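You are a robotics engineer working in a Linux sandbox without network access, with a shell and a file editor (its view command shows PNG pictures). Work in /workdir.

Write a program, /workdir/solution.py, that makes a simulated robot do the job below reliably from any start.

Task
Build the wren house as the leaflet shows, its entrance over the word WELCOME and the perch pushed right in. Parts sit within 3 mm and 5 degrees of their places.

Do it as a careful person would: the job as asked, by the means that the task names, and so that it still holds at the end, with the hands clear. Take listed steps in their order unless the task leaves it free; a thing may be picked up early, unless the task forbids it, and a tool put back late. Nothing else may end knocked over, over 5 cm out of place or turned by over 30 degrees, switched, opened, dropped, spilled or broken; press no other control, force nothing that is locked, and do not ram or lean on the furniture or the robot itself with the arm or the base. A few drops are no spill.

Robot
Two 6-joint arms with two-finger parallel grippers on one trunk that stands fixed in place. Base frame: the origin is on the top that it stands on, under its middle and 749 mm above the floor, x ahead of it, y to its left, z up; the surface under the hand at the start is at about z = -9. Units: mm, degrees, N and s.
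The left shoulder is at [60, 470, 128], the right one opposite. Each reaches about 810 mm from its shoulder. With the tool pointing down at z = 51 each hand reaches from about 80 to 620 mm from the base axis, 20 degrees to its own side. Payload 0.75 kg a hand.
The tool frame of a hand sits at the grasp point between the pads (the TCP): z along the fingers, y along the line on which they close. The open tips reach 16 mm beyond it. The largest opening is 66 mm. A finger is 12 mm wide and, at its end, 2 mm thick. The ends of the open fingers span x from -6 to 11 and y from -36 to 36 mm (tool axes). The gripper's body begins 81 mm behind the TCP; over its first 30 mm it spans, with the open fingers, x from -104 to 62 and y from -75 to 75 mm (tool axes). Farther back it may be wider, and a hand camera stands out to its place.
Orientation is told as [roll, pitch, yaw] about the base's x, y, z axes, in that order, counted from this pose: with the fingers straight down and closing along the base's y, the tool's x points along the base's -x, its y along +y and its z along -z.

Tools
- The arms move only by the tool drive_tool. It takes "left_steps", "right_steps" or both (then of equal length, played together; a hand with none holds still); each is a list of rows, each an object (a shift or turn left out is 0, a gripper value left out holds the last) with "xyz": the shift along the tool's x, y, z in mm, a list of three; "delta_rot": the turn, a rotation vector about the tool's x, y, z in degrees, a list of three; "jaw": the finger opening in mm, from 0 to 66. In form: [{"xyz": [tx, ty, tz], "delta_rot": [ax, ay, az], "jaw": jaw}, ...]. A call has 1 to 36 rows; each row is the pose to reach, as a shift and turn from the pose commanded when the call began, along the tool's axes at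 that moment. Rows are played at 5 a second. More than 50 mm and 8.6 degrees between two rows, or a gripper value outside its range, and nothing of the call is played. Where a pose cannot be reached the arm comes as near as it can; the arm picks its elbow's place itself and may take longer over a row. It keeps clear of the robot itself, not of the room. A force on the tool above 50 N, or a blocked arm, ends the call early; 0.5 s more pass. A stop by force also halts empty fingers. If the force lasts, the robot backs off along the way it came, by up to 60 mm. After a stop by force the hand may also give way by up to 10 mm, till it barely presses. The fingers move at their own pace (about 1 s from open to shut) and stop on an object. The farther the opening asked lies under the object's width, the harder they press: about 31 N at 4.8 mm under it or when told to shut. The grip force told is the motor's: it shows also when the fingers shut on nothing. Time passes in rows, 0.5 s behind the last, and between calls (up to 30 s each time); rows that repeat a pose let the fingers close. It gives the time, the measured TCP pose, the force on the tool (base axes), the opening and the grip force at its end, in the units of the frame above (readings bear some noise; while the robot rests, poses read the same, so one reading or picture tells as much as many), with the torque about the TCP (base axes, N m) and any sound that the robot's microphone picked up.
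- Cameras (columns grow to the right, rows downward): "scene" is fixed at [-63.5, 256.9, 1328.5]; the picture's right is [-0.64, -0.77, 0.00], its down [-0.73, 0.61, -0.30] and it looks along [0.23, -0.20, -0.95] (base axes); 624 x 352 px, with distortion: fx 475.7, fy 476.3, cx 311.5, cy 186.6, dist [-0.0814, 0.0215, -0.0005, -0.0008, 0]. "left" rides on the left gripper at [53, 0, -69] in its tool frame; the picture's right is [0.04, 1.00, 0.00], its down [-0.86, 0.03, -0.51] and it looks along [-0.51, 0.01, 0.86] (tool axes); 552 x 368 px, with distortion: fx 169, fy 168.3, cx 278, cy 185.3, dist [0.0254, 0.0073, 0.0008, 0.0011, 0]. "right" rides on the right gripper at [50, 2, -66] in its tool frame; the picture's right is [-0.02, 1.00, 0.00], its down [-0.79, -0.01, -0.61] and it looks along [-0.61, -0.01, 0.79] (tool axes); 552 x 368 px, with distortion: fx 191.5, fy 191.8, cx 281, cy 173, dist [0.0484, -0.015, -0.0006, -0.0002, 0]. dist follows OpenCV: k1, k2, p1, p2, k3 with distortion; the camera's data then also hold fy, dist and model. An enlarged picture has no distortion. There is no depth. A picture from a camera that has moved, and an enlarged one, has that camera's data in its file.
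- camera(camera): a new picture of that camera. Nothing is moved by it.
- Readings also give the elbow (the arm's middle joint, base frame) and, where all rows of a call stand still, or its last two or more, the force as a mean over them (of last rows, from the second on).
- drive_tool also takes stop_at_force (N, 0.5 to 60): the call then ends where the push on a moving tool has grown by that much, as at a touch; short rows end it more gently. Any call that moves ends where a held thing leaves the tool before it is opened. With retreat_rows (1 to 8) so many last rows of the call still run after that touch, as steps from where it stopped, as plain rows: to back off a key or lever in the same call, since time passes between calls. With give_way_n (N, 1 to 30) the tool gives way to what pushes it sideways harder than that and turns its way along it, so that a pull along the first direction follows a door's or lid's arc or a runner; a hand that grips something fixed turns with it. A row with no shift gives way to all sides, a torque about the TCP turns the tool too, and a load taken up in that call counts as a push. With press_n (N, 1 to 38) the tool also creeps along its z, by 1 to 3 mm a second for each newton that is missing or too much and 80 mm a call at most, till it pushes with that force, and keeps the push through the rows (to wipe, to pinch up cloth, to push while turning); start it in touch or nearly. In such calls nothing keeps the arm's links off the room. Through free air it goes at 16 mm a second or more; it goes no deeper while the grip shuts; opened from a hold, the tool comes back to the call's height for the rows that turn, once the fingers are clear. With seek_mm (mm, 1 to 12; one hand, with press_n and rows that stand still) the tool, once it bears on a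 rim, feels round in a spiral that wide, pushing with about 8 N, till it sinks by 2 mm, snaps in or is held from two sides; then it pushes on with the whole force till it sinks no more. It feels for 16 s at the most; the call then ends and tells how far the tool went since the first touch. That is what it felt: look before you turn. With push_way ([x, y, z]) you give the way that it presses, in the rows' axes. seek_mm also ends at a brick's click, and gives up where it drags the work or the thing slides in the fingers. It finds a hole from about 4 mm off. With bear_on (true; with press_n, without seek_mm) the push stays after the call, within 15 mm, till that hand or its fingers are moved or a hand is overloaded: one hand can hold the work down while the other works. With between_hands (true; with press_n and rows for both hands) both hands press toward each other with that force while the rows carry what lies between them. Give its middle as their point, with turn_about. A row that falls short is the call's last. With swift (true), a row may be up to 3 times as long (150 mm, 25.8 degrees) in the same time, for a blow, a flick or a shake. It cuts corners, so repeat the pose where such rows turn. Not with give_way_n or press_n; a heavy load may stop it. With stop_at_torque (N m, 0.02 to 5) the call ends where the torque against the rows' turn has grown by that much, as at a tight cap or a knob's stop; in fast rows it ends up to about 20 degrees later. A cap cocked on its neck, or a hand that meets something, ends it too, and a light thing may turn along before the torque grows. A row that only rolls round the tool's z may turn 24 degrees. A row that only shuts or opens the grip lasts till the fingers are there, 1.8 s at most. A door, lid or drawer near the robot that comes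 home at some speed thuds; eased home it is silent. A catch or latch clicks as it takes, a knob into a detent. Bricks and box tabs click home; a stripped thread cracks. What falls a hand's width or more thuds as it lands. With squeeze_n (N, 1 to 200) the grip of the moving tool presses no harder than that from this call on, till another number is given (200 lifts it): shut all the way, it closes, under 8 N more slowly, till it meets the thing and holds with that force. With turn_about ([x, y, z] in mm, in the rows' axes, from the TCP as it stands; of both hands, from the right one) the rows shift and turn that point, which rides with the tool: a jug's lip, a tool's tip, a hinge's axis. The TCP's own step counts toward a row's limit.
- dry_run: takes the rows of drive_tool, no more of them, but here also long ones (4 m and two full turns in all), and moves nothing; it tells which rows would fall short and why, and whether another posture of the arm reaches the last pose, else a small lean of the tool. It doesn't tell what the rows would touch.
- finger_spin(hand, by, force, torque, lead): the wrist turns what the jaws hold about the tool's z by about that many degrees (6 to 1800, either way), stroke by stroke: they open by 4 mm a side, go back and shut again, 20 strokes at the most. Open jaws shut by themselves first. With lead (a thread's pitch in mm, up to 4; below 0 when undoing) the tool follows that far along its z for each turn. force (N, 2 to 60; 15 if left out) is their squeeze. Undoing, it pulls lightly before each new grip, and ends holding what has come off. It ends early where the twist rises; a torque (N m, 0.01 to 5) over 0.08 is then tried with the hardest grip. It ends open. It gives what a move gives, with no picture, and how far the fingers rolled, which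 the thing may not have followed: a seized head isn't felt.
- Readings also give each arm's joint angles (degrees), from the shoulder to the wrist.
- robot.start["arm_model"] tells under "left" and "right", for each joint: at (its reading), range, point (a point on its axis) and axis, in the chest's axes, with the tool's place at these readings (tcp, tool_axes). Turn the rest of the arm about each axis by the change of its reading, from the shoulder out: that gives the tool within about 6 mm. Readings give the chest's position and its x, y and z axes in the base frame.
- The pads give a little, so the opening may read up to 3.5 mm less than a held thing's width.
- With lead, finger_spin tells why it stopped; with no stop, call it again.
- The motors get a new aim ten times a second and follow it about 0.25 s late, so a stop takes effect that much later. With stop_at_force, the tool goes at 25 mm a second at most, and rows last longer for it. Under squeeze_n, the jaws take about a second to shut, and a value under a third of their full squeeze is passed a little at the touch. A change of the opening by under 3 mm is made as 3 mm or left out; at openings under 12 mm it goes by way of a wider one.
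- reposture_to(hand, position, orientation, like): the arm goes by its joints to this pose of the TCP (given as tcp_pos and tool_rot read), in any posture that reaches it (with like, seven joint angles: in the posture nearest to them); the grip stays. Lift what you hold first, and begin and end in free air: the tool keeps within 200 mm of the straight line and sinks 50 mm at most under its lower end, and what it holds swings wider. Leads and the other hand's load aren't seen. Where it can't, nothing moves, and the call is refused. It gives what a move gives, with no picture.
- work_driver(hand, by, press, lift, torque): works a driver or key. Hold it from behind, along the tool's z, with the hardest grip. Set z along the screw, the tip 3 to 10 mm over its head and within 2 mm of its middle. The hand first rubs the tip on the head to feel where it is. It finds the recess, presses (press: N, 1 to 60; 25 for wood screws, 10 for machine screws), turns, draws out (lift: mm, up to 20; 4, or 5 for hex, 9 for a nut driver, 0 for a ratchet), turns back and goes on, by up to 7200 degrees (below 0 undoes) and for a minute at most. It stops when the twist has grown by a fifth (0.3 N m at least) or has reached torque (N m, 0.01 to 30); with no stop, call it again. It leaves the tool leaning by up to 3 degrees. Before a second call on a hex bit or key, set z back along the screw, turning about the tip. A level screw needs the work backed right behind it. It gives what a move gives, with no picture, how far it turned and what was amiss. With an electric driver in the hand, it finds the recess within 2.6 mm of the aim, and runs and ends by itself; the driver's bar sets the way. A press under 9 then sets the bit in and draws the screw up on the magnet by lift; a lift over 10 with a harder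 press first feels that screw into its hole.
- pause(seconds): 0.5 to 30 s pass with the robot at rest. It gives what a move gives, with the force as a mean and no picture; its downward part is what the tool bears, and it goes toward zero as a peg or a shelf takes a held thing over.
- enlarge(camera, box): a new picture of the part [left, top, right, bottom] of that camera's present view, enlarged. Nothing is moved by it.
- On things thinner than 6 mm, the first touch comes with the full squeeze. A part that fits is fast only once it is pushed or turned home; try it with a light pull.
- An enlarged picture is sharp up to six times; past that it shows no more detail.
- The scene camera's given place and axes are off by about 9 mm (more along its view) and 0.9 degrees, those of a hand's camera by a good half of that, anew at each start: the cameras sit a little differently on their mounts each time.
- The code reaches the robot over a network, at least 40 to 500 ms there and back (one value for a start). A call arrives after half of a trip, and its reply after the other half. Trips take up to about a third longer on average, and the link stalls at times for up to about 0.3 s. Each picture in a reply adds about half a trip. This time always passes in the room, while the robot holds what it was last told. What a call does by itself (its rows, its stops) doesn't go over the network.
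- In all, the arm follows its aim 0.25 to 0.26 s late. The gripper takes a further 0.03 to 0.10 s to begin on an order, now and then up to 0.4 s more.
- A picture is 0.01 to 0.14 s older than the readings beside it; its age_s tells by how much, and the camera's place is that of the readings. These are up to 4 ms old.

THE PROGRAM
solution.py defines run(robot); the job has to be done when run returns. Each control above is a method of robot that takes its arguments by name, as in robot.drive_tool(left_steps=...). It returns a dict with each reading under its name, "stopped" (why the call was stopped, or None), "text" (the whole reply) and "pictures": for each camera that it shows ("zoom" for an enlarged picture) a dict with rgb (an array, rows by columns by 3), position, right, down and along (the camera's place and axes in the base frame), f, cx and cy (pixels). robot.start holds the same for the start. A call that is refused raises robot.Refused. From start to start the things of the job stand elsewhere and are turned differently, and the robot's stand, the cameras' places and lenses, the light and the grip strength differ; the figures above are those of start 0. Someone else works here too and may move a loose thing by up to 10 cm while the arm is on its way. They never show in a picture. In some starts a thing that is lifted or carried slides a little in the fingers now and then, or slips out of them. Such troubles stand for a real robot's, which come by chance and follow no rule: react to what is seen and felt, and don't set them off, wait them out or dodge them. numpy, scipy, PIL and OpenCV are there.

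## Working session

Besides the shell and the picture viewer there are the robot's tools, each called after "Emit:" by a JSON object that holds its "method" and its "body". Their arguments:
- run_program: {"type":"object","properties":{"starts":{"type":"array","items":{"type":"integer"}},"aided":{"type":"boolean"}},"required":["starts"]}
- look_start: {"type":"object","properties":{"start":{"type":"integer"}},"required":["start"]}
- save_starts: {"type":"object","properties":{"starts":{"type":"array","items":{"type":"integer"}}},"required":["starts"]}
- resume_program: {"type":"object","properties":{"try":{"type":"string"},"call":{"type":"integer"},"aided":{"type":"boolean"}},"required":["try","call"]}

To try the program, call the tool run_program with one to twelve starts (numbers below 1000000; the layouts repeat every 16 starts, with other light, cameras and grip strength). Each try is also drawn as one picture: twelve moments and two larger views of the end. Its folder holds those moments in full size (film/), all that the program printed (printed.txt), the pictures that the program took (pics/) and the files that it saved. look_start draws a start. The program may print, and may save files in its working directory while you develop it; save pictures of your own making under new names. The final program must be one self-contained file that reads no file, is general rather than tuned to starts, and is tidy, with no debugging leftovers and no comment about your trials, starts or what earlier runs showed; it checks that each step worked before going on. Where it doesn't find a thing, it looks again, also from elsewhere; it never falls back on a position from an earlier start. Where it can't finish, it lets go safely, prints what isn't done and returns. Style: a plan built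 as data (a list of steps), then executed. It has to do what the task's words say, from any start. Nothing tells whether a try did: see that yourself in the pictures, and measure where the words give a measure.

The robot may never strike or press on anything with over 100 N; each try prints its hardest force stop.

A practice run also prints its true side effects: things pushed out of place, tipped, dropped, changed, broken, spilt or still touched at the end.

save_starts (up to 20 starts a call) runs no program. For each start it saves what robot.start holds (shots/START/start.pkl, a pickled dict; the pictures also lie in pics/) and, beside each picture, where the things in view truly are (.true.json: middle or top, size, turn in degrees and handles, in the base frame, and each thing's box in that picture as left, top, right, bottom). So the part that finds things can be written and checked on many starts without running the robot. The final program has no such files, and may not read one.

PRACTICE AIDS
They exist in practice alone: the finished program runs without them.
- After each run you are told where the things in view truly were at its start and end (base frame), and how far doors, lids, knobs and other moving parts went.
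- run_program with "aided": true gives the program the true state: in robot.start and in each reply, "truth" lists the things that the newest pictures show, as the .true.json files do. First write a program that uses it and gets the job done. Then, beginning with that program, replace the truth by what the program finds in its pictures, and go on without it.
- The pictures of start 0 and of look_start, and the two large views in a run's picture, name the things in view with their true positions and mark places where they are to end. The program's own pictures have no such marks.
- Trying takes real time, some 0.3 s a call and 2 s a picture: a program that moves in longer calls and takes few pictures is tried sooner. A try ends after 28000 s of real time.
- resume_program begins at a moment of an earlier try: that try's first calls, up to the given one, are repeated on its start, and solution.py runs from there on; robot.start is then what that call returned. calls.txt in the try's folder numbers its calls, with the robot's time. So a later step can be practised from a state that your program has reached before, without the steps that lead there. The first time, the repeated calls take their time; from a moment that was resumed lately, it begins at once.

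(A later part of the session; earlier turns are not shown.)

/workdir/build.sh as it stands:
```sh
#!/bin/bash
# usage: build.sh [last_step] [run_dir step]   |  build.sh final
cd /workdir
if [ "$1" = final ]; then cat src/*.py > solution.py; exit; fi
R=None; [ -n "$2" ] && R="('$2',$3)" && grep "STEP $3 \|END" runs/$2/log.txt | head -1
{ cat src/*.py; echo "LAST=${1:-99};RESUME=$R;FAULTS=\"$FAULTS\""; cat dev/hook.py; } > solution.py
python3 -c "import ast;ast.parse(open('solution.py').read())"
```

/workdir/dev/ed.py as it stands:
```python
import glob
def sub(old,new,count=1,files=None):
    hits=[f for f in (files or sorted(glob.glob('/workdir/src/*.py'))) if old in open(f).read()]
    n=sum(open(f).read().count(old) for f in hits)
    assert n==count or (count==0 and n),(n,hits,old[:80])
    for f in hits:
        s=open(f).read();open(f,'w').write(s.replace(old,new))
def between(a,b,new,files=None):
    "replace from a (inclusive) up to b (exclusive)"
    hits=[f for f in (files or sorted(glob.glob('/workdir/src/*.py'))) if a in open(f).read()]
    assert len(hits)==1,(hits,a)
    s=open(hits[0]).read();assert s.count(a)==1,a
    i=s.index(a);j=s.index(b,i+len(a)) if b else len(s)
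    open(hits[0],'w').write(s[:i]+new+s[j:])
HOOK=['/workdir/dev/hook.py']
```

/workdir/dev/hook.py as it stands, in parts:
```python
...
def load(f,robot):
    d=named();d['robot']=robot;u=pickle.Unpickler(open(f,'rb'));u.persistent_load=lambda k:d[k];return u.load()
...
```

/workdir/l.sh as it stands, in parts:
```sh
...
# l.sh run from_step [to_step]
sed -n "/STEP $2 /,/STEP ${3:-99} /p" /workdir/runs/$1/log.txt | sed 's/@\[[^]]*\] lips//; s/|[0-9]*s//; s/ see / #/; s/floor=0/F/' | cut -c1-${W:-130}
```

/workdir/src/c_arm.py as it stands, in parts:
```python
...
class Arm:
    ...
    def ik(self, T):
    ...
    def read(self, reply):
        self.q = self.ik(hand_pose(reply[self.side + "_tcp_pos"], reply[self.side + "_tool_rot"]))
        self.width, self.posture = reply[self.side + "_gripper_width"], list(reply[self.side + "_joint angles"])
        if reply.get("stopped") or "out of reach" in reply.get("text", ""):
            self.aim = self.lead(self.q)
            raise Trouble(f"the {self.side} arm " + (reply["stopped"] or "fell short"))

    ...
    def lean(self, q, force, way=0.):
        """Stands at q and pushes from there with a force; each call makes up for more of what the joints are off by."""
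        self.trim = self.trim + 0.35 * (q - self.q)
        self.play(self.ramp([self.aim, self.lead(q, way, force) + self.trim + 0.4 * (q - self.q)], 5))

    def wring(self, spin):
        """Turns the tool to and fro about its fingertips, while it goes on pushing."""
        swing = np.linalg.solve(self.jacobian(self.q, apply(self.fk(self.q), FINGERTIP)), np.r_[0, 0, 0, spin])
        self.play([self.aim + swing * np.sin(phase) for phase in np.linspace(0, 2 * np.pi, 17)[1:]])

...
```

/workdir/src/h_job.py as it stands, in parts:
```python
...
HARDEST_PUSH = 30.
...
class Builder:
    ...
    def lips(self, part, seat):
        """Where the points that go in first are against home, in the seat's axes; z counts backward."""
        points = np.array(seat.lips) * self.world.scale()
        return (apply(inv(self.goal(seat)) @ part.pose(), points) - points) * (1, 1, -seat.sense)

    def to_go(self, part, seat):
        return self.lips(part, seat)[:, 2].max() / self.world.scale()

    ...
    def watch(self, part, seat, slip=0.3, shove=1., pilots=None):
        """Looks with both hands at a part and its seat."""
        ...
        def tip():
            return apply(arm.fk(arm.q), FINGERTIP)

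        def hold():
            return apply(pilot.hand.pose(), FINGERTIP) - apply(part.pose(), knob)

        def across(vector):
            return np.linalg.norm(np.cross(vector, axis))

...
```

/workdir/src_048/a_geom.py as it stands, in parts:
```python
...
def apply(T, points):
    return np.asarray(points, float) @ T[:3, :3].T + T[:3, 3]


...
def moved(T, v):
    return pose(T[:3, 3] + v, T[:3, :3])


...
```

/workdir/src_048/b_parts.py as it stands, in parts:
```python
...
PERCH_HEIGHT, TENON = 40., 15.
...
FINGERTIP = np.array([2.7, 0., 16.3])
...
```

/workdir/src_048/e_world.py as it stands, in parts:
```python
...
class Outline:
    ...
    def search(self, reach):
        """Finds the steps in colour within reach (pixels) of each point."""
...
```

```bash
cd /workdir && cat > dev/perchstat2.py <<'E'
import re,glob,sys
for d in sys.argv[1:]:
    t=open('/workdir/runs/'+d+'/log.txt').read();m=re.search(r'STEP 14 .*?(letgo|STEP 15)',t,re.S)
    rows=re.findall(r'lean r (\d+) off.*?\n(?:.*wring.*\n)?.*?lips \[\S+ \S+ (\S+?) ?\] ang \[(\S+) (\S+) .*? d\[(\S+) \S+ (\S+) ',m.group(0))
    R=[[float(x) for x in r] for r in rows]
    print(d,' '.join('%d:%.1f/%.1f'%(r[0],r[1],((r[4]-R[0][4])**2+(r[5]-R[0][5])**2)**.5) for r in R))
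E
python3 dev/perchstat2.py 048_start212 049_start212 048_start201 042_start169 041_start166 045_start173 041_start152 041_start148 042_start183 045_start201 048_start214 048_start215 042_start177 048_start218; sed -n '/    def pinch/,/    def draw_out/p' src/h_job.py
```

```text
048_start212 4:13.5/0.0 6:13.4/0.1 9:13.1/0.1 12:13.0/0.1 14:12.7/1.1 16:11.8/3.7 19:11.9/10.1 22:11.5/19.6
049_start212 4:13.7/0.0 6:13.7/0.1 9:13.5/0.1 12:13.1/0.4 14:12.7/1.8 16:12.3/4.3 19:12.0/10.0 22:11.7/19.1
048_start201 4:15.4/0.0 6:15.7/0.3 9:15.1/0.4 12:13.7/0.2 12:13.6/0.3 14:11.9/0.3 14:10.3/0.3 14:8.7/0.4 14:7.7/0.3 16:5.3/0.4 16:1.5/0.4 16:0.1/2.2 16:0.1/5.1 19:0.6/8.2
042_start169 4:16.1/0.0 6:15.7/0.2 9:14.7/0.0 12:12.7/0.3 12:11.6/0.2 12:9.0/0.3 12:7.4/0.4 12:5.0/0.5 12:2.3/0.4 12:1.2/0.4 14:1.3/0.3 16:1.3/0.8 19:1.0/3.2 22:0.7/7.9 24:1.5/17.4
041_start166 4:15.1/0.0 7:15.0/0.1 9:15.0/0.1 12:14.1/0.2 14:13.4/0.1 16:12.2/0.1 16:10.0/0.1 16:8.3/0.1 16:6.1/0.2 16:4.0/0.1 16:1.4/0.0 16:1.4/0.1 19:1.5/0.1 22:1.3/0.1 24:1.3/0.5 26:0.9/1.6 29:0.5/4.6
045_start173 4:13.4/0.0 6:13.5/0.0 9:13.3/0.1 12:12.9/0.1 14:12.2/0.3 16:11.8/0.3 19:9.2/0.2 19:7.3/0.4 19:5.2/0.3 19:3.0/0.4 19:1.7/0.9 19:1.4/1.7 22:-0.5/1.8 22:-0.4/2.4 24:-0.4/3.0
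041_start152 4:11.8/0.0 6:11.8/0.0 9:11.5/0.1 12:10.5/0.3 12:10.1/0.3 14:9.8/0.3 16:7.9/0.2 16:5.8/0.3 16:3.8/0.4 16:1.0/0.4 16:-0.8/0.8 16:0.2/2.3 19:-0.6/2.6
041_start148 4:13.4/0.0 6:13.6/0.2 9:13.1/0.1 11:9.8/0.4 11:7.3/0.7 11:3.4/0.9 11:1.8/0.7 11:1.6/0.7 14:1.4/0.6 16:1.5/0.4 19:1.6/0.3 22:1.4/0.4 24:1.3/0.4 26:1.4/0.4 29:1.3/0.4
042_start183 4:15.8/0.0 6:15.6/0.1 9:15.2/0.0 12:14.9/0.2 14:14.7/0.2 16:13.6/0.6 16:13.3/0.9 19:11.9/0.6 19:10.3/0.8 19:7.6/0.9 19:5.4/0.9 19:2.6/0.9 19:0.6/0.8 19:0.3/0.9 22:0.4/0.4
045_start201 4:15.9/0.0 7:15.9/0.1 9:15.8/0.1 12:15.8/0.1 14:14.6/0.2 14:13.4/0.4 14:13.1/0.3 16:11.8/0.5 16:8.2/1.2 16:4.8/1.5 16:2.6/1.6 16:2.5/1.8 19:2.1/1.9 22:1.9/2.7 24:2.0/4.5 27:1.9/6.5 29:2.5/7.8 29:3.7/9.2 4:0.7/0.6 6:0.6/0.5
048_start214 4:11.8/0.0 4:9.4/0.1 4:7.1/0.0 4:4.5/0.0 4:2.1/0.0 4:1.0/0.0 4:1.3/0.1 6:1.6/0.0 9:1.3/0.0 11:1.7/0.0
048_start215 4:15.1/0.0 6:13.6/0.0 6:12.7/0.1 9:10.1/0.0 9:7.6/0.0 9:2.8/0.1 9:1.8/0.2 11:1.9/0.0 14:2.0/0.1 16:2.1/0.1
042_start177 4:13.3/0.0 7:13.3/0.1 9:13.1/0.2 12:12.6/0.1 14:12.2/0.2 16:10.4/0.2 16:9.4/0.3 19:5.5/0.2 19:3.6/0.2 19:0.4/0.6 19:-0.5/0.4 22:-0.6/1.6
048_start218 4:13.2/0.0 6:13.2/0.4 9:13.1/0.4 12:12.6/0.2 14:12.2/0.7 16:10.6/0.4 16:9.6/0.4 16:7.9/0.7 16:6.8/0.9 16:3.8/1.3 16:1.6/1.1 16:-0.6/0.3 16:-0.6/1.3 19:-0.6/2.3
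    def pinch(self, pilot, part, seat):
        """Both hands press toward each other, harder whenever the part stands still, till it is home or the fingers slip."""
        def tip():
            return apply(arm.fk(arm.q), FINGERTIP)

        def hold():
            return apply(pilot.hand.pose(), FINGERTIP) - apply(part.pose(), knob)

        def across(vector):
            return np.linalg.norm(np.cross(vector, axis))

        arm, backer, axis = pilot.arm, self.backer.arm, seat.sense * self.goal(seat)[:3, 2]
        line, stand, knob = arm.fk(arm.q), backer.q, np.array(seat.knobs[0]) * self.world.scale()
        way = np.clip(np.linalg.solve(arm.jacobian(arm.q, tip()), np.r_[axis, 0, 0, 0]) / 0.03, -1, 1)
        force, most, first_hold, moving = 4., HARDEST_PUSH, hold(), True
        arm.trim = backer.trim = 0.
        for _ in range(40):
            before, stray, slip = self.to_go(part, seat), tip() - apply(line, FINGERTIP), hold() - first_hold
            force += 2.5 * (not moving and across(stray) < 4)
            line = moved(line, axis * (axis @ stray))
            on_rim = before > TENON - 0.7 and force > 12 and (slip @ axis > 4 or np.linalg.norm(self.lips(part, seat)[:, :2]) > 1.7)
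            if force > most or on_rim or slip @ axis > 14 or across(slip) > 7 or across(stray) > 12:
                break
            backer.lean(stand, -force * axis)
            arm.lean(arm.ik(line), force * axis, way)
            if pilot.load() and force > 8 and before > 3:
                arm.wring(8 * axis)
            self.watch(part, seat, 1., 1., [pilot])
            if not pilot.load():
                off = apply(self.goal(seat, self.to_go(part, seat)), knob) - apply(part.pose(), knob)
                line = moved(line, tip() + off.clip(-5, 5) - apply(line, FINGERTIP))
            left = self.to_go(part, seat)
            if left < 0.7 or left < 3 and pilot.load():
                most = min(most, force + (2.5 if left < 0.7 else 7.5))
            moving = before - left >= 1
        for share in (0.35, 0.5, 1.):
            arm.relax(share)
            backer.relax(share)

    def draw_out(self, pilot, part, seat):
```

```bash
cd /workdir/dev && python3 - <<'E'
from ed import *
between('''        force, most, first_hold, moving = 4., HARDEST_PUSH, hold(), True''','''            self.watch(part, seat, 1., 1., [pilot])''','''        force, most, first_tip, first_hold, moving, wringing = 4., HARDEST_PUSH, tip(), hold(), True, False
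        arm.trim = backer.trim = 0.
        for _ in range(40):
            before, stray, slip = self.to_go(part, seat), tip() - apply(line, FINGERTIP), hold() - first_hold
            if pilot.load() and not (moving or wringing) and before > 3 and (slip @ axis > 1.3 or force > 20):
                wringing, force = True, 0.7 * force     # a twist eases in what the grip can't push
            elif not moving and across(stray) < 4:
                force += 2.5
            line = moved(line, axis * (axis @ stray))
            on_rim = before > TENON - 0.7 and force > 12 and (slip @ axis > 4 or np.linalg.norm(self.lips(part, seat)[:, :2]) > 1.7)
            if force > most or on_rim or slip @ axis > 14 or across(slip) > 7 or across(tip() - first_tip) > 13:
                break
            backer.lean(stand, -force * axis)
            arm.lean(arm.ik(line), force * axis, way)
            if wringing and before > 2:
                arm.wring(8 * axis)
''')
E
cd ..; ./build.sh 99 048_start212 14
```

```text
1095|1340s STEP 14 perch, pushed right in real 2243 cpu 192
```

Emit:
{"method": "resume_program", "body": {"try": "048_start212", "call": 1095}}

```text
start 212: the program ran to its end; ended at 1519 s after 112 calls; force stops 0; side effects: none; picture: runs/052_start212/film.png
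truly, at the start (base frame, mm): wren house floor middle [405.0, 14.0, 7.0], turned -97.0 degrees; entrance gable middle [428.0, 275.0, 57.0], turned 83.0 degrees; plain gable middle [488.0, 268.0, 57.0], turned -97.0 degrees; side board middle [370.0, 343.0, 18.0], turned 83.0 degrees; side board middle [391.0, 270.0, 18.0], turned 93.0 degrees; side board middle [314.0, 349.0, 18.0], turned -97.0 degrees; side board middle [300.0, 230.0, 18.0], turned -97.0 degrees; roof slat middle [390.0, -182.0, 11.0], turned 85.0 degrees; roof slat middle [397.0, -238.0, 11.0], turned 83.0 degrees; roof slat middle [390.0, -297.0, 11.0], turned 83.0 degrees; roof slat middle [366.0, -364.0, 11.0], turned 75.0 degrees; ridge beam middle [228.0, -222.0, 19.0], turned 86.0 degrees; chimney pot middle [268.0, -261.0, 16.0], turned -17.0 degrees; perch middle [237.0, -335.0, 5.0], turned -97.0 degrees; roof rack middle [333.0, -260.0, -1.0], turned -97.0 degrees; wall rack middle [396.0, 279.0, 1.0], turned -97.0 degrees
truly, at the end (base frame, mm): wren house floor middle [259.0, 5.0, 7.0], turned -1.0 degrees; entrance gable middle [257.0, -33.0, 66.0], turned -1.0 degrees; plain gable middle [260.0, 72.0, 66.0], turned 179.0 degrees; side board middle [208.0, 21.0, 65.0], turned -91.0 degrees; side board middle [309.0, 19.0, 28.0], turned -91.0 degrees; side board middle [208.0, 21.0, 28.0], turned -91.0 degrees; side board middle [309.0, 19.0, 65.0], turned -91.0 degrees; roof slat middle [286.0, 19.0, 115.0], turned 179.0 degrees; roof slat middle [231.0, 20.0, 115.0], turned -1.0 degrees; roof slat middle [200.0, 20.0, 93.0], turned -1.0 degrees; roof slat middle [317.0, 18.0, 93.0], turned -1.0 degrees; ridge beam middle [258.0, 20.0, 129.0], turned -91.0 degrees; chimney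 pot middle [258.0, 20.0, 154.0], turned 73.0 degrees; perch middle [257.0, -53.0, 46.0], turned -1.0 degrees; wall rack middle [396.0, 279.0, 1.0], turned -97.0 degrees; roof rack middle [333.0, -260.0, -1.0], turned -97.0 degrees
```

```bash
cd /workdir; sed -n '/see 222/,$p' runs/052_start212/log.txt | grep -v "lean l" | sed 's/ trim.* F/ F/; s/|[0-9]*s//' | cut -c1-170 | head -60
```

```text
1126 see 222 floor=0.73 perch=0.78 @[254.2 3. 11.6 -0.6] lips [-0.5 0.8 22.6] ang [0.5 -0.8 0.3] d[-0.2 -0.2 0.2 0.5 -1.5 0.8]
1132 see 223 floor=0.76 perch=0.82 @[254.2 3.1 11.5 -0.7] lips [-0.1 -0.4 17.6] ang [-0.1 -0.7 0. ] d[-0.1 -0.2 0. 0.5 -1.4 0.7]
1136 see 224 floor=0.75 perch=0.78 @[254.4 4.2 11.6 -0.7] lips [0.7 0.1 13. ] ang [-0.5 -0.6 -0. ] d[0.2 -0.1 -0.4 0.5 -1.2 0.7]
1138  lean r 4 off [-0.1  0.8 -0.  -0.2  0.   0. ] F [ -5. -10.   4.]
1139 see 225 floor=0.81 perch=0.79 @[254.3 4.9 11.6 -0.7] lips [0.7 -0.3 13.6] ang [-0.6 -0.7 -0.1] d[0.5 0. -1.1 0.4 -1.1 0.6]
1141  lean r 7 off [-0.4  1.7 -0.3  0.1 -0.   0.2] F [ -8. -13.   2.]
1142 see 226 floor=0.79 perch=0.81 @[254. 6.4 11.6 -0.9] lips [0.6 0. 13.3] ang [-0.4 -1.2 -0.1] d[0.4 0. -0.9 0.4 -1.1 0.6]
1144  lean r 9 off [ 0.2  1.  -0.6  0.   0.1  0.1] F [ -8. -16.   2.]
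1145 see 227 floor=0.80 perch=0.79 @[254.7 7.2 11.6 -0.8] lips [0.6 -0.1 13.3] ang [-0.3 -1.1 -0. ] d[0.5 0.1 -1. 0.3 -1.1 0.4]
1147  lean r 12 off [ 0.5  0.8 -0.5 -0.1  0.  -0.1] F [ -3. -16.   3.]
1148 see 228 floor=0.82 perch=0.82 @[254.8 8.1 11.6 -0.8] lips [0.6 -0.2 13.2] ang [-0.2 -1.2 -0.1] d[0.7 0.1 -1.2 0.1 -1.2 0.2]
1150  lean r 14 off [ 0.8  1.  -0.5 -0.3 -0.2  0.1] F [ -9. -22.   2.]
1151 see 229 floor=0.82 perch=0.82 @[254.9 8.6 11.6 -0.9] lips [0.6 -0.2 12.5] ang [-0.6 -1.5 -0.3] d[0.7 0.1 -1.2 0.1 -0.9 0.2]
1153  lean r 16 off [ 0.7  2.1  0.6  0.1 -0.2 -0.1] F [ -5. -21.   2.]
1154 see 230 floor=0.84 perch=0.83 @[254.8 8.5 11.6 -0.9] lips [0.4 -0.7 10.5] ang [-1.3 -1.7 -0.3] d[1.2 0.1 -1.5 0.3 0.2 0.4]
1156  lean r 16 off [ 0.9  3.3  0.7  0.3 -0.3  0.1] F [ -7. -22.   2.]
1157 see 231 floor=0.84 perch=0.84 @[255. 8.4 11.5 -0.9] lips [0.1 -0.1 7.2] ang [-2.1 -2.5 -0.4] d[1.4 0.1 -1.4 0.3 1.3 0.4]
1159  lean r 16 off [ 0.6  3.1  0.4  0.2 -0.1 -0.2] F [ -7. -22.   2.]
1160 see 232 floor=0.85 perch=0.85 @[254.8 8.7 11.6 -0.8] lips [0.1 -0.2 4.2] ang [-1.6 -2. -0.1] d[1.5 0.1 -1.5 0.2 0.6 0.3]
1162  lean r 16 off [ 0.4  3.2  0.5 -0.1 -0.1 -0. ] F [ -7. -23.   2.]
1163 see 233 floor=0.84 perch=0.84 @[254.9 8. 11.5 -0.8] lips [0. 0.1 1.1] ang [-1.7 -1.6 -0.2] d[2.4 0. -2. 0.3 0.2 0.5]
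1165  lean r 16 off [ 0.2  3.6 -0.1 -0.  -0.1  0.1] F [ -8. -23.   3.]
1166 see 234 floor=0.83 perch=0.80 @[254.8 7.8 11.5 -0.8] lips [0.2 -0.1 1. ] ang [-1.1 -1.1 -0.2] d[5.5 0. -4.2 0.5 -0.6 0.7]
1168  lean r 19 off [-0.2  3.7 -0.3 -0.1 -0.1 -0.1] F [ -6. -24.   3.]
1169 see 235 floor=0.83 perch=0.80 @[254.8 8.1 11.5 -0.8] lips [-0.1 0.1 0.5] ang [-1.2 -0.9 -0.2] d[8.2 0.1 -5.8 0.5 -0.6 0.6]
1171  lean r 22 off [-1.4  6.4  0.6  0.2 -0.4  0.3] F [ -7. -24.   1.]
1172 see 236 Wfloor=0.83 perch=0.87 @[253.8 7.1 11.5 -1. ] lips [0.3 -0.3 1.4] ang [-1.4 -0.7 -0.5] d[15.2 0.4 -10.5 1.1 -0.5 1.5]
1183 see 237 floor=0.79 perch=0.87 @[254. 6.2 11.5 -1.2] lips [-0.1 0.1 0.7] ang [-1. -0.9 -0. ] d[-0. -0.1 1.7 -1. -0.9 -0. ]
1188 see 238 floor=0.86 perch=0.84 @[253.9 7.3 11.4 -0.9] lips [-0.1 0.3 0.1] ang [-0.8 -0.4 0. ] d[-0.2 0. 1.4 -0.8 -0.4 -0. ]
1188 letgo
1188 STEP 15 look the house over real 352 cpu 18
1197 see 239 floor=0.80 @[253.5 6.9 11.5 -0.9]
1203 see 240 floor=0.82 @[253.2 7.2 11.4 -1. ]
1203 END
1203 OFF pla 0.6/0.1 ent 0.5/0.5 boa 1.0/1.6 boa 0.5/0.6 boa 0.9/1.1 boa 1.3/0.9 bea 0.8/0.6 sla 0.7/0.2 sla 1.0/0.2 sla 1.1/0.5 sla 0.4/0.4 pot 1.1/0.5 per 0.8/0.7
```

```bash
cd /workdir; ls; cat build.sh; wc -l src/*.py
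```

```text
build.sh
cal27.pkl
calfit.py
calfit2.py
camposes.py
dev
drift.sh
fitshape.py
gf.py
gv.py
kin.py
l.sh
lay.py
lib0.py
mont.py
old
p.sh
pics
pshapes.py
runs
s.sh
shots
slides.sh
solution.py
src
src_023
src_024
src_030
src_031
src_033
src_037
src_042
src_045
src_048
start0
v.sh
#!/bin/bash
# usage: build.sh [last_step] [run_dir step]   |  build.sh final
cd /workdir
if [ "$1" = final ]; then cat src/*.py > solution.py; exit; fi
R=None; [ -n "$2" ] && R="('$2',$3)" && grep "STEP $3 \|END" runs/$2/log.txt | head -1
{ cat src/*.py; echo "LAST=${1:-99};RESUME=$R;FAULTS=\"$FAULTS\""; cat dev/hook.py; } > solution.py
python3 -c "import ast;ast.parse(open('solution.py').read())"
   176 src/a_geom.py
    95 src/b_parts.py
   137 src/c_arm.py
    92 src/d_vision.py
   399 src/e_world.py
   307 src/f_survey.py
   190 src/g_plan.py
   867 src/h_job.py
  2263 total
```

```bash
cd /workdir; ./build.sh final; python3 dev/lint.py; grep -n -i -E "open\(|pickle|import |trial|start [0-9]|run [0-9]|debug|truth|TODO" solution.py; grep -n "print(" solution.py
```

```text
unused run 2256
145 2263
1:from collections import defaultdict, namedtuple
2:from contextlib import suppress
3:from dataclasses import dataclass
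4:from itertools import combinations, product
6:import cv2
7:import numpy as np
8:from scipy.spatial import ConvexHull, cKDTree
9:from scipy.spatial.distance import cdist
10:from scipy.spatial.transform import Rotation
1065:    solid, views, trials = part.solid(), best_views(pictures, part.solid(), 8), []
1075:        trials.append(backing(world, views, part, telling))
1076:    part.put(None, options[np.argmax(trials)], RESTING / 3, pose(solid.middle))
1176:    start, views, trials = floor.pose(), best_views(pictures[::2], floor.solid(), 3), []
1180:        trials.append((backing(world, views, floor), floor.pose()))
1181:    share, T = max(trials, key=lambda trial: trial[0])
2261:            print(f"Stopped: {obstacle}. Not done: " + "; ".join(step.title for step in PLAN[done:]))
```

```bash
cd /workdir; cat src/h_job.py | sed -n 1,440p
```

```text
# ---------------------------------------------------------------- the plan

@dataclass(eq=False)
class Seat:
    """Where a part goes, and how. Lengths are those of the kit at its nominal size."""
    kind: str
    place: np.ndarray                   # its pose when home, in the floor's frame
    hosts: tuple                        # the parts that take it, besides the floor
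    lips: list                          # the points of it that go in first
    knobs: list                         # where to press to get each of these home
    way: tuple = ((16, 0), (8, 0))      # its stations on the way in: how far before home, and how far aside
    short: float = 0.                   # it is let go this far before home, where the fingers would be in the way
    tilt: float = 0.                    # and it is held turned by this much about its own y till then
    opening: float = 20.                # by how much the fingers open to leave it
    leeway: float = 0.55                # how exactly it has to be lined up
    sense: int = -1                     # which way along its own z it goes in
    tight: bool = False                 # it takes a firm push, with the other hand behind the house


Step = namedtuple("Step", "title action seat")


def gable_seat(kind, end):
    return Seat(kind, shift(y=MIDDLE + end * HALF_SPAN) @ turn(z=90 + 90 * end), (), [(-30, 0, 0), (30, 0, 0)],
                [(0, 0, 112)] * 2, ((18, 0), (9.5, 0)))


def board_seat(side, height):
    """It comes down between the roof pegs, which centre it, and then goes against the grooves' higher, inner walls."""
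    way = tuple((z - height, aside) for z, aside in ((100, 4), (88.7, 4), (88.7, -1.3), (82, -1.6)))
    return Seat("board", shift(54 * side, MIDDLE, height) @ turn(z=-90 * side), GABLES, [(-51, 0, 0), (51, 0, 0)],
                [(-20, 0, 40), (20, 0, 40)], way, 0 if height else 10)


def slat_seat(side, distance):
    upper = distance == UPPER_PEG
    return Seat("slat", shift(y=MIDDLE) @ on_slope(side, distance), GABLES, [(0, -HALF_SPAN, 0), (0, HALF_SPAN, 0)],
                [(0, -38, 9), (0, 38, 9)], short=8 * upper, tilt=-9 * side * upper, opening=5 if upper else 7)


BEAM_SEAT = Seat("beam", shift(0, MIDDLE, 107) @ turn(z=90), GABLES, [(-56.5, 0, 5), (56.5, 0, 5)],
                 [(-45, 0, 30), (45, 0, 30)], ((19, -0.2), (7, -0.2), (1, -0.2)), leeway=0.4)
POT_SEAT = Seat("pot", shift(0, MIDDLE, 137), ("beam",), [(0, 0, 0)], [(0, 9, 36)])
PERCH_SEAT = Seat("perch", shift(0, MIDDLE - HALF_SPAN - 8, PERCH_HEIGHT) @ turn(x=-90), ("entrance gable",),
                  [(0, 0, TENON)], [(0, 0, -42)], ((19, 0), (11, 0)), leeway=0.5, sense=1, tight=True)

PLAN = [
    Step("find the parts", "survey", None),
    Step("lay the floor within reach of both hands", "lay_floor", None),
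    Step("plain gable onto the back pegs", "fit", gable_seat("plain gable", 1)),
    Step("entrance gable onto the pegs over WELCOME", "fit", gable_seat("entrance gable", -1)),
    Step("first lower side board", "fit", board_seat(1, 0)),
    Step("second lower side board", "fit", board_seat(-1, 0)),
    Step("first upper side board", "fit", board_seat(-1, 40)),
    Step("second upper side board", "fit", board_seat(1, 40)),
    Step("ridge beam", "fit", BEAM_SEAT),
    Step("first lower roof slat", "fit", slat_seat(1, LOWER_PEG)),
    Step("second lower roof slat", "fit", slat_seat(-1, LOWER_PEG)),
    Step("first upper roof slat", "fit", slat_seat(-1, UPPER_PEG)),
    Step("second upper roof slat", "fit", slat_seat(1, UPPER_PEG)),
    Step("chimney pot", "fit", POT_SEAT),
    Step("perch, pushed right in", "fit", PERCH_SEAT),
    Step("look the house over", "inspect", None),
]

# The turns about its middle that leave a part the same.
HALF_TURNS, ANY_TURN = [rot(), rot(z=180), rot(x=180), rot(y=180)], [rot(z=angle) for angle in range(0, 360, 30)]
TWINS = {"board": HALF_TURNS, "slat": HALF_TURNS, "beam": HALF_TURNS[:2], "pot": ANY_TURN, "perch": ANY_TURN}

# How a part is held: spots for the fingertips with their prices, the axes across and into it, its thickness
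# there, and the tool's leans (best first).
Hold = namedtuple("Hold", "spots across down thickness leans")
LEANS = (0, 10, -10, 20, -20, 30, -30, 40, -40)
HOLDS = {**dict.fromkeys(GABLES, Hold({(0, 0, 80): 0, (0, 0, 96): 4}, (0, 1, 0), (0, 0, -1), 16, LEANS)),
         "board": Hold({(x, 0, 27): abs(x) / 11 for x in (0, 9, -9, 18, -18)}, (0, 1, 0), (0, 0, -1), 10, LEANS),
         "beam": Hold({(0, 0, 15): 0}, (0, 1, 0), (0, 0, -1), 14, LEANS),
         "slat": Hold({(0, y, z): abs(y) / 15 + z + 1.5 for y in (0, 12, -12) for z in (-1.5, 0.3, 1.6, 2.8)}, (1, 0, 0), (0, 0, -1), 40, LEANS),
         "pot": Hold({(0, 0, 16): 0}, (0, 1, 0), (0, 0, -1), 23, (*LEANS, 55, -55, 70, -70, 85, -85)),
         "perch": Hold({(0, 1, -26): 0}, (1, 0, 0), (0, 1, 0), 12, (45, -45, 35, -35, 55, -55, 15, -15))}
# One that has fallen on a face is taken by a peg or by its edges, and handed over.
PEG_HOLDS = [Hold({tuple(apply(T, (0, 4 * face, 7))): 0}, T[:3, 0], T[:3, :3] @ unit((0, face, -0.3)), 2 * PEG_RADIUS, LEANS[:3])
             for T in (on_slope(1, UPPER_PEG), on_slope(-1, UPPER_PEG)) for face in (1, -1)]
EDGE_HOLDS = {**dict.fromkeys(GABLES, PEG_HOLDS),
              "board": [Hold({(36, 3.3, 20): 0, (36, 1, 20): 2}, (0, 0, 1), (0, 1, 0), 40, LEANS)],
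              "beam": [Hold({(x, 5, 15): 0 for x in (36, -36)}, (0, 0, 1), (0, 1, 0), 30, LEANS)]}
Grasp = namedtuple("Grasp", "cost pilot part grip thickness jaw twin seat_twin", defaults=[None] * 5)
LEVEL_LEANS = (27, -27, 35, -35, 45, -45)      # for a level push close over the work top


def raised(tool, by):
    """A tool pose shifted as nearly upward as the pads allow."""
    return moved(tool, by * unit(UP - tool[2, 1] * tool[:3, 1]))


def edgewise(kind, grip):
    return kind in EDGE_HOLDS and abs(grip[1, 1]) < 0.7


def tip_touches(leans):
    """Tool poses that touch the origin from behind with the leading corner of the fingertips."""
    return [turn(y=lean) @ pose(-FINGERTIP + (4.8 * np.sign(lean), 0, 0)) for lean in leans]


# Views of the first survey for the left hand: the spot looked at, the slant of the view and the roll about it.
SURVEY = [((300, 250), (0.3, -0.1), 20), ((420, 260), (0, -0.35), 90), ((430, 260), (-0.25, 0), 165),
          ((290, 260), (-0.3, -0.2), 130), ((430, 260), (0.5, 0), -10), ((370, 260), (0, 0.35), -85),
          ((230, 60), (0.1, -0.3), -20), ((380, 0), (0.45, -0.3), 30), ((370, 0), (0, -0.45), 100)]
SURVEY_BOX = (138, 20, 414, 204)
HOUSE_HEIGHT = 215.     # with room to spare
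SPARE = 16.             # by how much the fingers open to leave a part
HARDEST_PUSH = 30.
HOPELESS = 60.          # the price from which on a pose isn't tried


class Builder:
    """Carries out the steps of the plan."""

    def __init__(self, robot):
        self.world = World(robot)
        self.left, self.right = self.pilots = [Pilot(self.world, hand) for hand in self.world.hands]
        self.floor = self.free_ground = self.seat = self.backer = None
        self.origins, self.fitted, self.lost, self.shunned, self.reckoned, self.tours = {}, {}, [], [], [], 0

    def other(self, pilot):
        return self.right if pilot is self.left else self.left

    def setbacks(self):
        return Trouble, self.world.robot.Refused, np.linalg.LinAlgError

    def sized(self, T):
        return pose(T[:3, 3] * self.world.scale(), T[:3, :3])

    def house(self):
        return [part.solid() for part in (self.floor, *self.fitted.values())]

    def twins(self, kind):
        middle = SHAPES[kind].middle * self.world.scale()
        return [pose(middle, R) @ pose(-middle) for R in TWINS.get(kind, [rot()])]

    # ---- finding things

    def park(self, pilot):
        pilot.travel(hand_pose((290, 500 * pilot.arm.sign, 230), (0, 0, -70 * pilot.arm.sign)))

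    def park_both(self):
        for pilot in sorted(self.pilots, key=lambda pilot: len(pilot.load())):
            with suppress(*self.setbacks()):
                self.stand_down()
                self.park(pilot)

    def tour(self):
        """Pictures of the whole work top, each time from somewhat other places."""
        pictures, change = [], 35 * bool(self.tours) * rot(z=137.5 * self.tours)[0]
        self.tours += 1
        self.park(self.right)
        for pilot in self.pilots:
            mirror = np.array([1, pilot.arm.sign, 1])
            for spot, slant, roll in SURVEY:
                with suppress(Trouble):
                    pilot.travel(pilot.viewpoint(mirror * (change + (*spot, 20)), mirror * (*slant, -1), 300, roll * pilot.arm.sign))
                    pictures += [pilot.picture(), pilot.picture(box=SURVEY_BOX)]
            self.park(pilot)
        return pictures

    def survey(self, _):
        world, pictures = self.world, self.tour()
        if not world.parts:
            calibrate(world.belief, pictures[::2])
            for hand in world.hands:
                hand.cast = colour_cast([picture for picture in pictures[::2] if picture.hand is hand])
        missing = take_stock(world, pictures)
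        if missing:
            raise Trouble("not found: " + ", ".join(missing))
        tell_gables_apart(world, pictures)
        self.floor = next(part for part in world.parts if part.kind == "floor")
        world.table = self.floor.pose()[2, 3] - FLOOR_THICKNESS * world.scale()
        chart = Chart(pictures)
        world.fixtures += leaflet(chart, self.floor.pose()[:3, 3], world.table)
        self.free_ground = free_ground(chart, world.parts, world.table)
        self.origins = {part: part.pose() for part in world.parts}

    def look(self, pilots, points, doubts):
        """Takes a picture of some points with each pilot and follows the doubted parts in them."""
        plugged = [(part, seat, self.to_go(part, seat)) for seat, part in self.fitted.items() if seat.tight]
        shown = self.world.track([pilot.picture(None if pilot is self.backer else points) for pilot in pilots], doubts)
        for part, seat, before in plugged:
            if self.to_go(part, seat) < -1:     # nothing goes deeper than home, so its edges were mistaken
                self.settle(part, seat, max(before, 0))
        return shown

    def check(self, pilots, part, doubt=1.):
        """Looks at a part, with all that it bears, and tells whether it shows."""
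        points = np.vstack([member.solid().outward(member.shape.hull) for member in part.family()])
        return self.look(pilots, points, {part: doubt})[part] > (0.35 if part.shape.paint == YELLOW else 0.45)

    def make_sure(self, pilots, part, doubt, tolerance):
        """Sees that a part on the work top is still about where it is believed."""
        before = part.pose()
        if not self.check(pilots, part, doubt):
            self.lost.append(part)
        if self.lost or sum(apart(before, part.pose())) > tolerance:
            raise Trouble(f"the {part.kind} isn't where it was")

    def station(self, pilot, target, directions, distances, avoid=()):
        """Brings a camera to the first of these views that it can take with room to spare."""
        obstacles = pilot.obstacles() + list(avoid)
        for direction, distance in product(directions, distances):
            poses = [pilot.viewpoint(target, direction, distance, roll) for roll in range(0, 360, 20)]
            for T in sorted(poses, key=lambda T: pilot.length(pilot.arm.q, pilot.hand.joints_for(T))):
                q = pilot.hand.joints_for(T)
                if pilot.arm.room(q) > 4 and pilot.clearance(q, obstacles) >= pilot.MARGIN:
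                    return pilot.travel(T)
        raise Trouble(f"the {pilot.arm.side} hand finds no place to look from")

    def look_round(self, pilot, spot, slants, distance):
        pictures = []
        for slant in slants:
            with suppress(Trouble):
                self.station(pilot, spot, [(*slant, -1)], (distance, distance + 50))
                pictures += [pilot.picture(), pilot.picture(box=SURVEY_BOX)]
        return pictures

    def refind(self, part):
        """Looks for a part that isn't where it was believed: first nearby, then everywhere."""
        spot = np.r_[part.solid().middle[:2], 20]
        self.stand_down()
        for pilot in self.pilots:
            pilot.rise(self.world.table + HOUSE_HEIGHT)
        pilot = min(self.pilots, key=lambda pilot: (len(pilot.load()), -spot[1] * pilot.arm.sign))
        self.park(self.other(pilot))
        pictures = self.look_round(pilot, spot, [(0.35, 0), (0, 0.35), (-0.35, 0), (0, -0.35)], 290)
        for everywhere in (False, True):
            pictures += self.tour() if everywhere else []
            if pictures and (find_house if part.family()[1:] else find_again)(self.world, pictures, part):
                if part.kind in GABLES:
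                    tell_gables_apart(self.world, pictures)
                return
        raise Trouble(f"the {part.kind} is lost")

    # ---- taking things

    def grips(self, holds):
        """Tool poses on a part, each with its price and the part's thickness there."""
        for hold in holds:
            for (spot, price), lean, flip in product(hold.spots.items(), hold.leans, (1, -1)):
                across = flip * np.array(hold.across)
                tips = self.sized(pose(spot, np.c_[np.cross(across, hold.down), across, hold.down])) @ turn(y=lean)
                yield 0.1 * abs(abs(lean) - hold.leans[0]) + price, tips @ pose(-FINGERTIP), hold.thickness * self.world.scale()

    def awkwardness(self, pilot, tools, jaw, obstacles):
        """A price for joints near their limits and for tight places, at these tool poses."""
        joints = [pilot.hand.joints_for(T) for T in tools]
        room = min(map(pilot.arm.room, joints))
        if room < 0:
            return np.inf
        solids = [pilot.hand.solids(q, jaw) for q in joints]
        fingers = min(least_gap(s[:2], obstacles, 8.) for s in solids)
        body = min(least_gap(s[2:], obstacles, 16.) for s in solids)
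        body = min([body] + [s[2].lowest() - self.world.table - RACK_HEIGHT for s in solids])
        elbow = min(q[2] for q in joints)
        strain = 0.25 * max(16 - room, 0) + 0.07 * max(60 - elbow, 0) + 0.15 * max(45 - elbow, 0)
        return strain + 3 * max(2.5 - fingers, 0) + 0.3 * (8 - fingers) + 0.15 * (16 - body + max(8 - body, 0) ** 2)

    def scrape(self, solid, tool):
        """By how much the fingertips would be too low at a thing that lies on the work top or in a rack."""
        return max(min(solid.lowest(), self.world.table + TRAY_HEIGHT) + 0.5 - Solid(FINGERS[1], tool).lowest(), 0)

    def grasps(self, pilot, parts, seat, direct):
        """Ways for a hand to take one of the parts (if direct, also into the seat), with their prices."""
        def at_seat(grip):
            if not direct:
                return 8 if edgewise(seat.kind, grip) else 60 * (1 + (RESTS[seat.kind][0] @ grip[:3, 2])[2]) ** 2
            tools = [self.goal(seat, back) @ grip for back in (seat.short + 1, seat.way[0][0] / 2 + seat.short, seat.way[0][0] + 21)]
            camera_up, _, rise = tools[0][2, :3]
            stance = 10 + 10 * rise + seat.tight * (25 * (grip[2, 2] < 0.5) - 1.5 * camera_up)
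            stance += 5 * bool(seat.tilt and apply(grip, FINGERTIP)[2] < 0)
            return self.awkwardness(pilot, tools, thickness + 5, house) + stance if rise < 0 else np.inf

        def at_rest(part, tool, jaw):
            drawbacks = 5 * self.scrape(part.solid(), tool) + 6 * sum(sum(apart(tool, T)) < 12 for T in self.shunned)
            return self.awkwardness(pilot, [raised(tool, up) for up in (0, 25, 60)], jaw, around[part]) + drawbacks

        house, twins, best = pilot.obstacles(parts, other_arm=False), self.twins(seat.kind), np.inf
        around = {part: pilot.obstacles([part], other_arm=bool(part.bearer)) for part in parts}
        holds = [HOLDS[seat.kind]] + ([] if direct else EDGE_HOLDS.get(seat.kind, []))
        for cost, grip, thickness in sorted(self.grips(holds), key=lambda g: g[0]):
            if cost > best:
                return
            fitting, seat_twin = min(((at_seat(twin @ grip), twin) for twin in twins), key=lambda f: f[0])
            for part, twin, spare in product(parts, twins, (20, 12, 7)):
                tool = part.pose() @ twin @ grip
                if abs(tool[2, 1]) < (0.27 if part.kind in ROUND else 0.7) and tool[2, 2] < -0.5 and cost + fitting + 20 / spare < best:
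                    total = cost + fitting + 20 / spare + at_rest(part, tool, thickness + spare)
                    best = min(best, total)
                    yield Grasp(total, pilot, part, twin @ grip, thickness, thickness + spare, twin, seat_twin)

    def choose(self, seat, direct=True, parts=None):
        """The best grasp on one of the parts. If none are given, any loose one of the kind will do, but one at the house goes first."""
        parts = parts or [part for part in self.world.parts if part.kind == seat.kind and part.bearer is None]
        parts = [part for part in parts if least_gap([part.solid()], self.house(), 10.) < 10] or parts
        grasps = [grasp for pilot in self.pilots if pilot.hand is not parts[0].bearer for grasp in self.grasps(pilot, parts, seat, direct)]
        return min(grasps, key=lambda grasp: grasp.cost, default=Grasp(np.inf, None, parts[0]))

    def pick(self, grasp):
        """Takes a part, lifts it and sees how it sits in the fingers."""
        pilot, part = grasp.pilot, grasp.part
        if grasp.cost >= HOPELESS:
            self.lost.append(part)
            raise Trouble(f"no hand can get at the {part.kind} as it lies")
        self.take(grasp)
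        part.put(pilot.hand, part.local() @ grasp.twin @ inv(grasp.seat_twin), GRIPPED, pose(FINGERTIP))
        pilot.slide(raised(pilot.hand.pose(), 45))
        self.check([pilot], part, 0.5)
        return pilot, part

    def take(self, grasp):
        """Shuts a hand on a part, having seen at each stage that it is still there. If the other hand has it, that one lets go."""
        _, pilot, part, grip, thickness, jaw, *_ = grasp
        other = self.other(pilot)
        if not other.load() and least_gap(pilot.hand.solids(pilot.joints(raised(part.pose() @ grip, 40)), jaw), other.solids(), 50.) < 50:
            self.stand_down()
            self.park(other)
        self.shunned.append(part.pose() @ grip)
        over = max(27, APEX * self.world.scale() - apply(grip, FINGERTIP)[2]) if part.kind in GABLES else 27
        pilot.travel(raised(part.pose() @ grip, over + 28))
        pilot.arm.grip(max(jaw, 40))
        self.make_sure([pilot], part, 4, 15)
        pilot.arm.grip(jaw)
        pilot.slide(raised(part.pose() @ grip, over))
        self.make_sure([pilot], part, 1, 10)
        tool = part.pose() @ grip
        back = unit(delta(tool, raised(tool, 1))[:3])
        pilot.approach(raised(tool, over), FINGERTIP, back, 0.3 + (jaw - thickness) / 25)
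        pilot.advance(tool, FINGERTIP, -back, 4)
        self.make_sure([pilot], part, 1, 4)
        pilot.arm.relax()
        pilot.arm.grip(0)
        for _ in range(2):
            if 2.5 <= pilot.arm.width - thickness < 9:      # a rim or chock of the rack is between the fingertips too
                pilot.arm.grip(jaw)
                pilot.slide(raised(pilot.hand.pose(), 1.2))
                pilot.arm.grip(0)
        if not -4 < pilot.arm.width - thickness < 2.5:
            self.lost.append(part)
            pilot.arm.grip(jaw)
            pilot.slide(raised(pilot.hand.pose(), 60))
            raise Trouble(f"the fingers missed the {part.kind}")
        self.shunned.pop()
        giver, held = part.bearer, inv(pilot.hand.pose()) @ part.pose()
        error = delta(pose(FINGERTIP), held @ grip @ pose(FINGERTIP)) * (1, 0, 1, 0, 1, 0)
        part.put(pilot.hand, nudge(pose(FINGERTIP), error) @ pose(-FINGERTIP) @ inv(grip), GRIPPED, pose(FINGERTIP))
        if giver:
            other.release(9, 50)
        for neighbour in self.world.parts:
            if neighbour.bearer is None:
                neighbour.loosen(2 * NUDGED)

    # ---- setting things down

    def elbow_room(self, part, T):
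        """How far a part that lay at T would be from the racks and whatever else was on the work top at first."""
        cells = ((apply(T, part.shape.skin * self.world.scale()) - PLAN_CORNER)[:, :2] / Chart.STEP).astype(int)
        return self.free_ground[tuple(np.clip(cells, 0, np.array(self.free_ground.shape) - 1).T)].min()

    def lower(self, pilot, part, site):
        """Carries a part to a pose on the work top and lets go of it there."""
        pilot.travel(moved(site @ inv(part.local()), UP * 35), 20)
        self.check(self.pilots, part)
        tool = site @ inv(part.local())
        tool = moved(tool, UP * self.scrape(Solid(part.shape, site, self.world.scale()), tool))
        with suppress(Trouble):     # a stop by force means that it has touched down
            pilot.slide(tool, 6)
            pilot.advance(moved(tool, -UP), FINGERTIP, -UP, 2)
        pilot.arm.relax()
        pilot.arm.grip(pilot.arm.width + SPARE)
        part.put(None, site, RESTING)
        pilot.slide(raised(pilot.hand.pose(), 60))
        self.make_sure(self.pilots, part, 1, 40)

    def sites(self, part):
        """Poses to put a part down at, with their prices: where its like lay at first, and free spots of the work top."""
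        if part.kind not in WALLS:
            yield from ((0, T) for other, T in self.origins.items() if other.kind == part.kind)
        rests = RESTS[part.kind][1:] if edgewise(part.kind, part.local()) else RESTS[part.kind][:1]
        for x, y, angle, rest in product(range(130, 480, 30), range(-390, 391, 30), range(0, 360, 30), rests):
            solid = Solid(part.shape, pose((x, y, 0), rot(z=angle) @ rest), self.world.scale())
            site = moved(solid.T, UP * (self.world.table - solid.lowest()))
            if self.elbow_room(part, site) > 6:
                yield 2 + abs(x - 280) / 50, site

    def set_down(self, pilot, part, suits=lambda site: True):
        """Puts a held part on a free spot, if possible one that suits."""
        def price(option):
            base, site, tool = option
            gap = least_gap([Solid(part.shape, site, self.world.scale())], obstacles, 25.)
            if gap < 6:
                return np.inf
            return base + (25 - gap) / 5 + self.awkwardness(pilot, [tool, raised(tool, 50)], pilot.arm.width + SPARE, obstacles)

        obstacles, options, tried = pilot.obstacles(other_arm=False), [], []
        for (base, site), twin in product(self.sites(part), self.twins(part.kind)):
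            tool = site @ twin @ inv(part.local())
            if tool[2, 2] < -0.5 and abs(tool[2, 1]) < 0.5:
                way = pilot.length(pilot.arm.q, pilot.hand.joints_for(tool))
                options.append((base + way / 200 + 15 * (abs(tool[2, 1]) > 0.27), site @ twin, tool))
        for cost, site in sorted(((price(option), option[1]) for option in options), key=lambda priced: priced[0]):
            if cost < (12 if tried else HOPELESS) and all(sum(apart(site, other)) > 70 for other in tried):
                tried.append(site)
                if suits(site):
                    tried = [site]
                    break
        if not tried:
            raise Trouble(f"there is no room to put the {part.kind} down")
        self.stand_down()
        self.park(self.other(pilot))
        self.lower(pilot, part, tried[0])

    def floor_site(self):
        """A free place to build at: the left hand has to reach the entrance's pegs, and the right one to pass the trunk."""
        def cost(site):
            x, y, angle = site
            room = self.elbow_room(self.floor, shift(x, y) @ turn(z=angle))
            cramped = max(1.7 * angle - y - 42, 0) + max(232 - x + 0.4 * y - 1.8 * angle, 0)
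            return 0.15 * abs(x - 255) + 0.1 * abs(y) + 0.2 * abs(angle) + cramped - 0.6 * min(room, 20) - 3 * min(room, 10)

        x, y, angle = min(product(range(215, 340, 10), range(-90, 91, 5), range(-9, 10, 3)), key=cost)
        return shift(x, y, self.world.table + FLOOR_THICKNESS * self.world.scale()) @ turn(z=angle)

    def clear_site(self, site):
        """Takes loose parts off the place to build at."""
        def clear(T):
            return least_gap([Solid(part.shape, T, self.world.scale())], [lot], 2.) > 1

        lot = Solid(self.floor.shape, site, 1.25 * self.world.scale())
        for part in self.world.parts:
            if part is not self.floor and part.on_work_top() and not clear(part.pose()):
                seat = next(step.seat for step in PLAN if step.seat and step.seat.kind == part.kind)
                self.set_down(*self.pick(self.choose(seat, False, [part])), lambda T: apart(T, site)[0] > 190 and clear(T))
```

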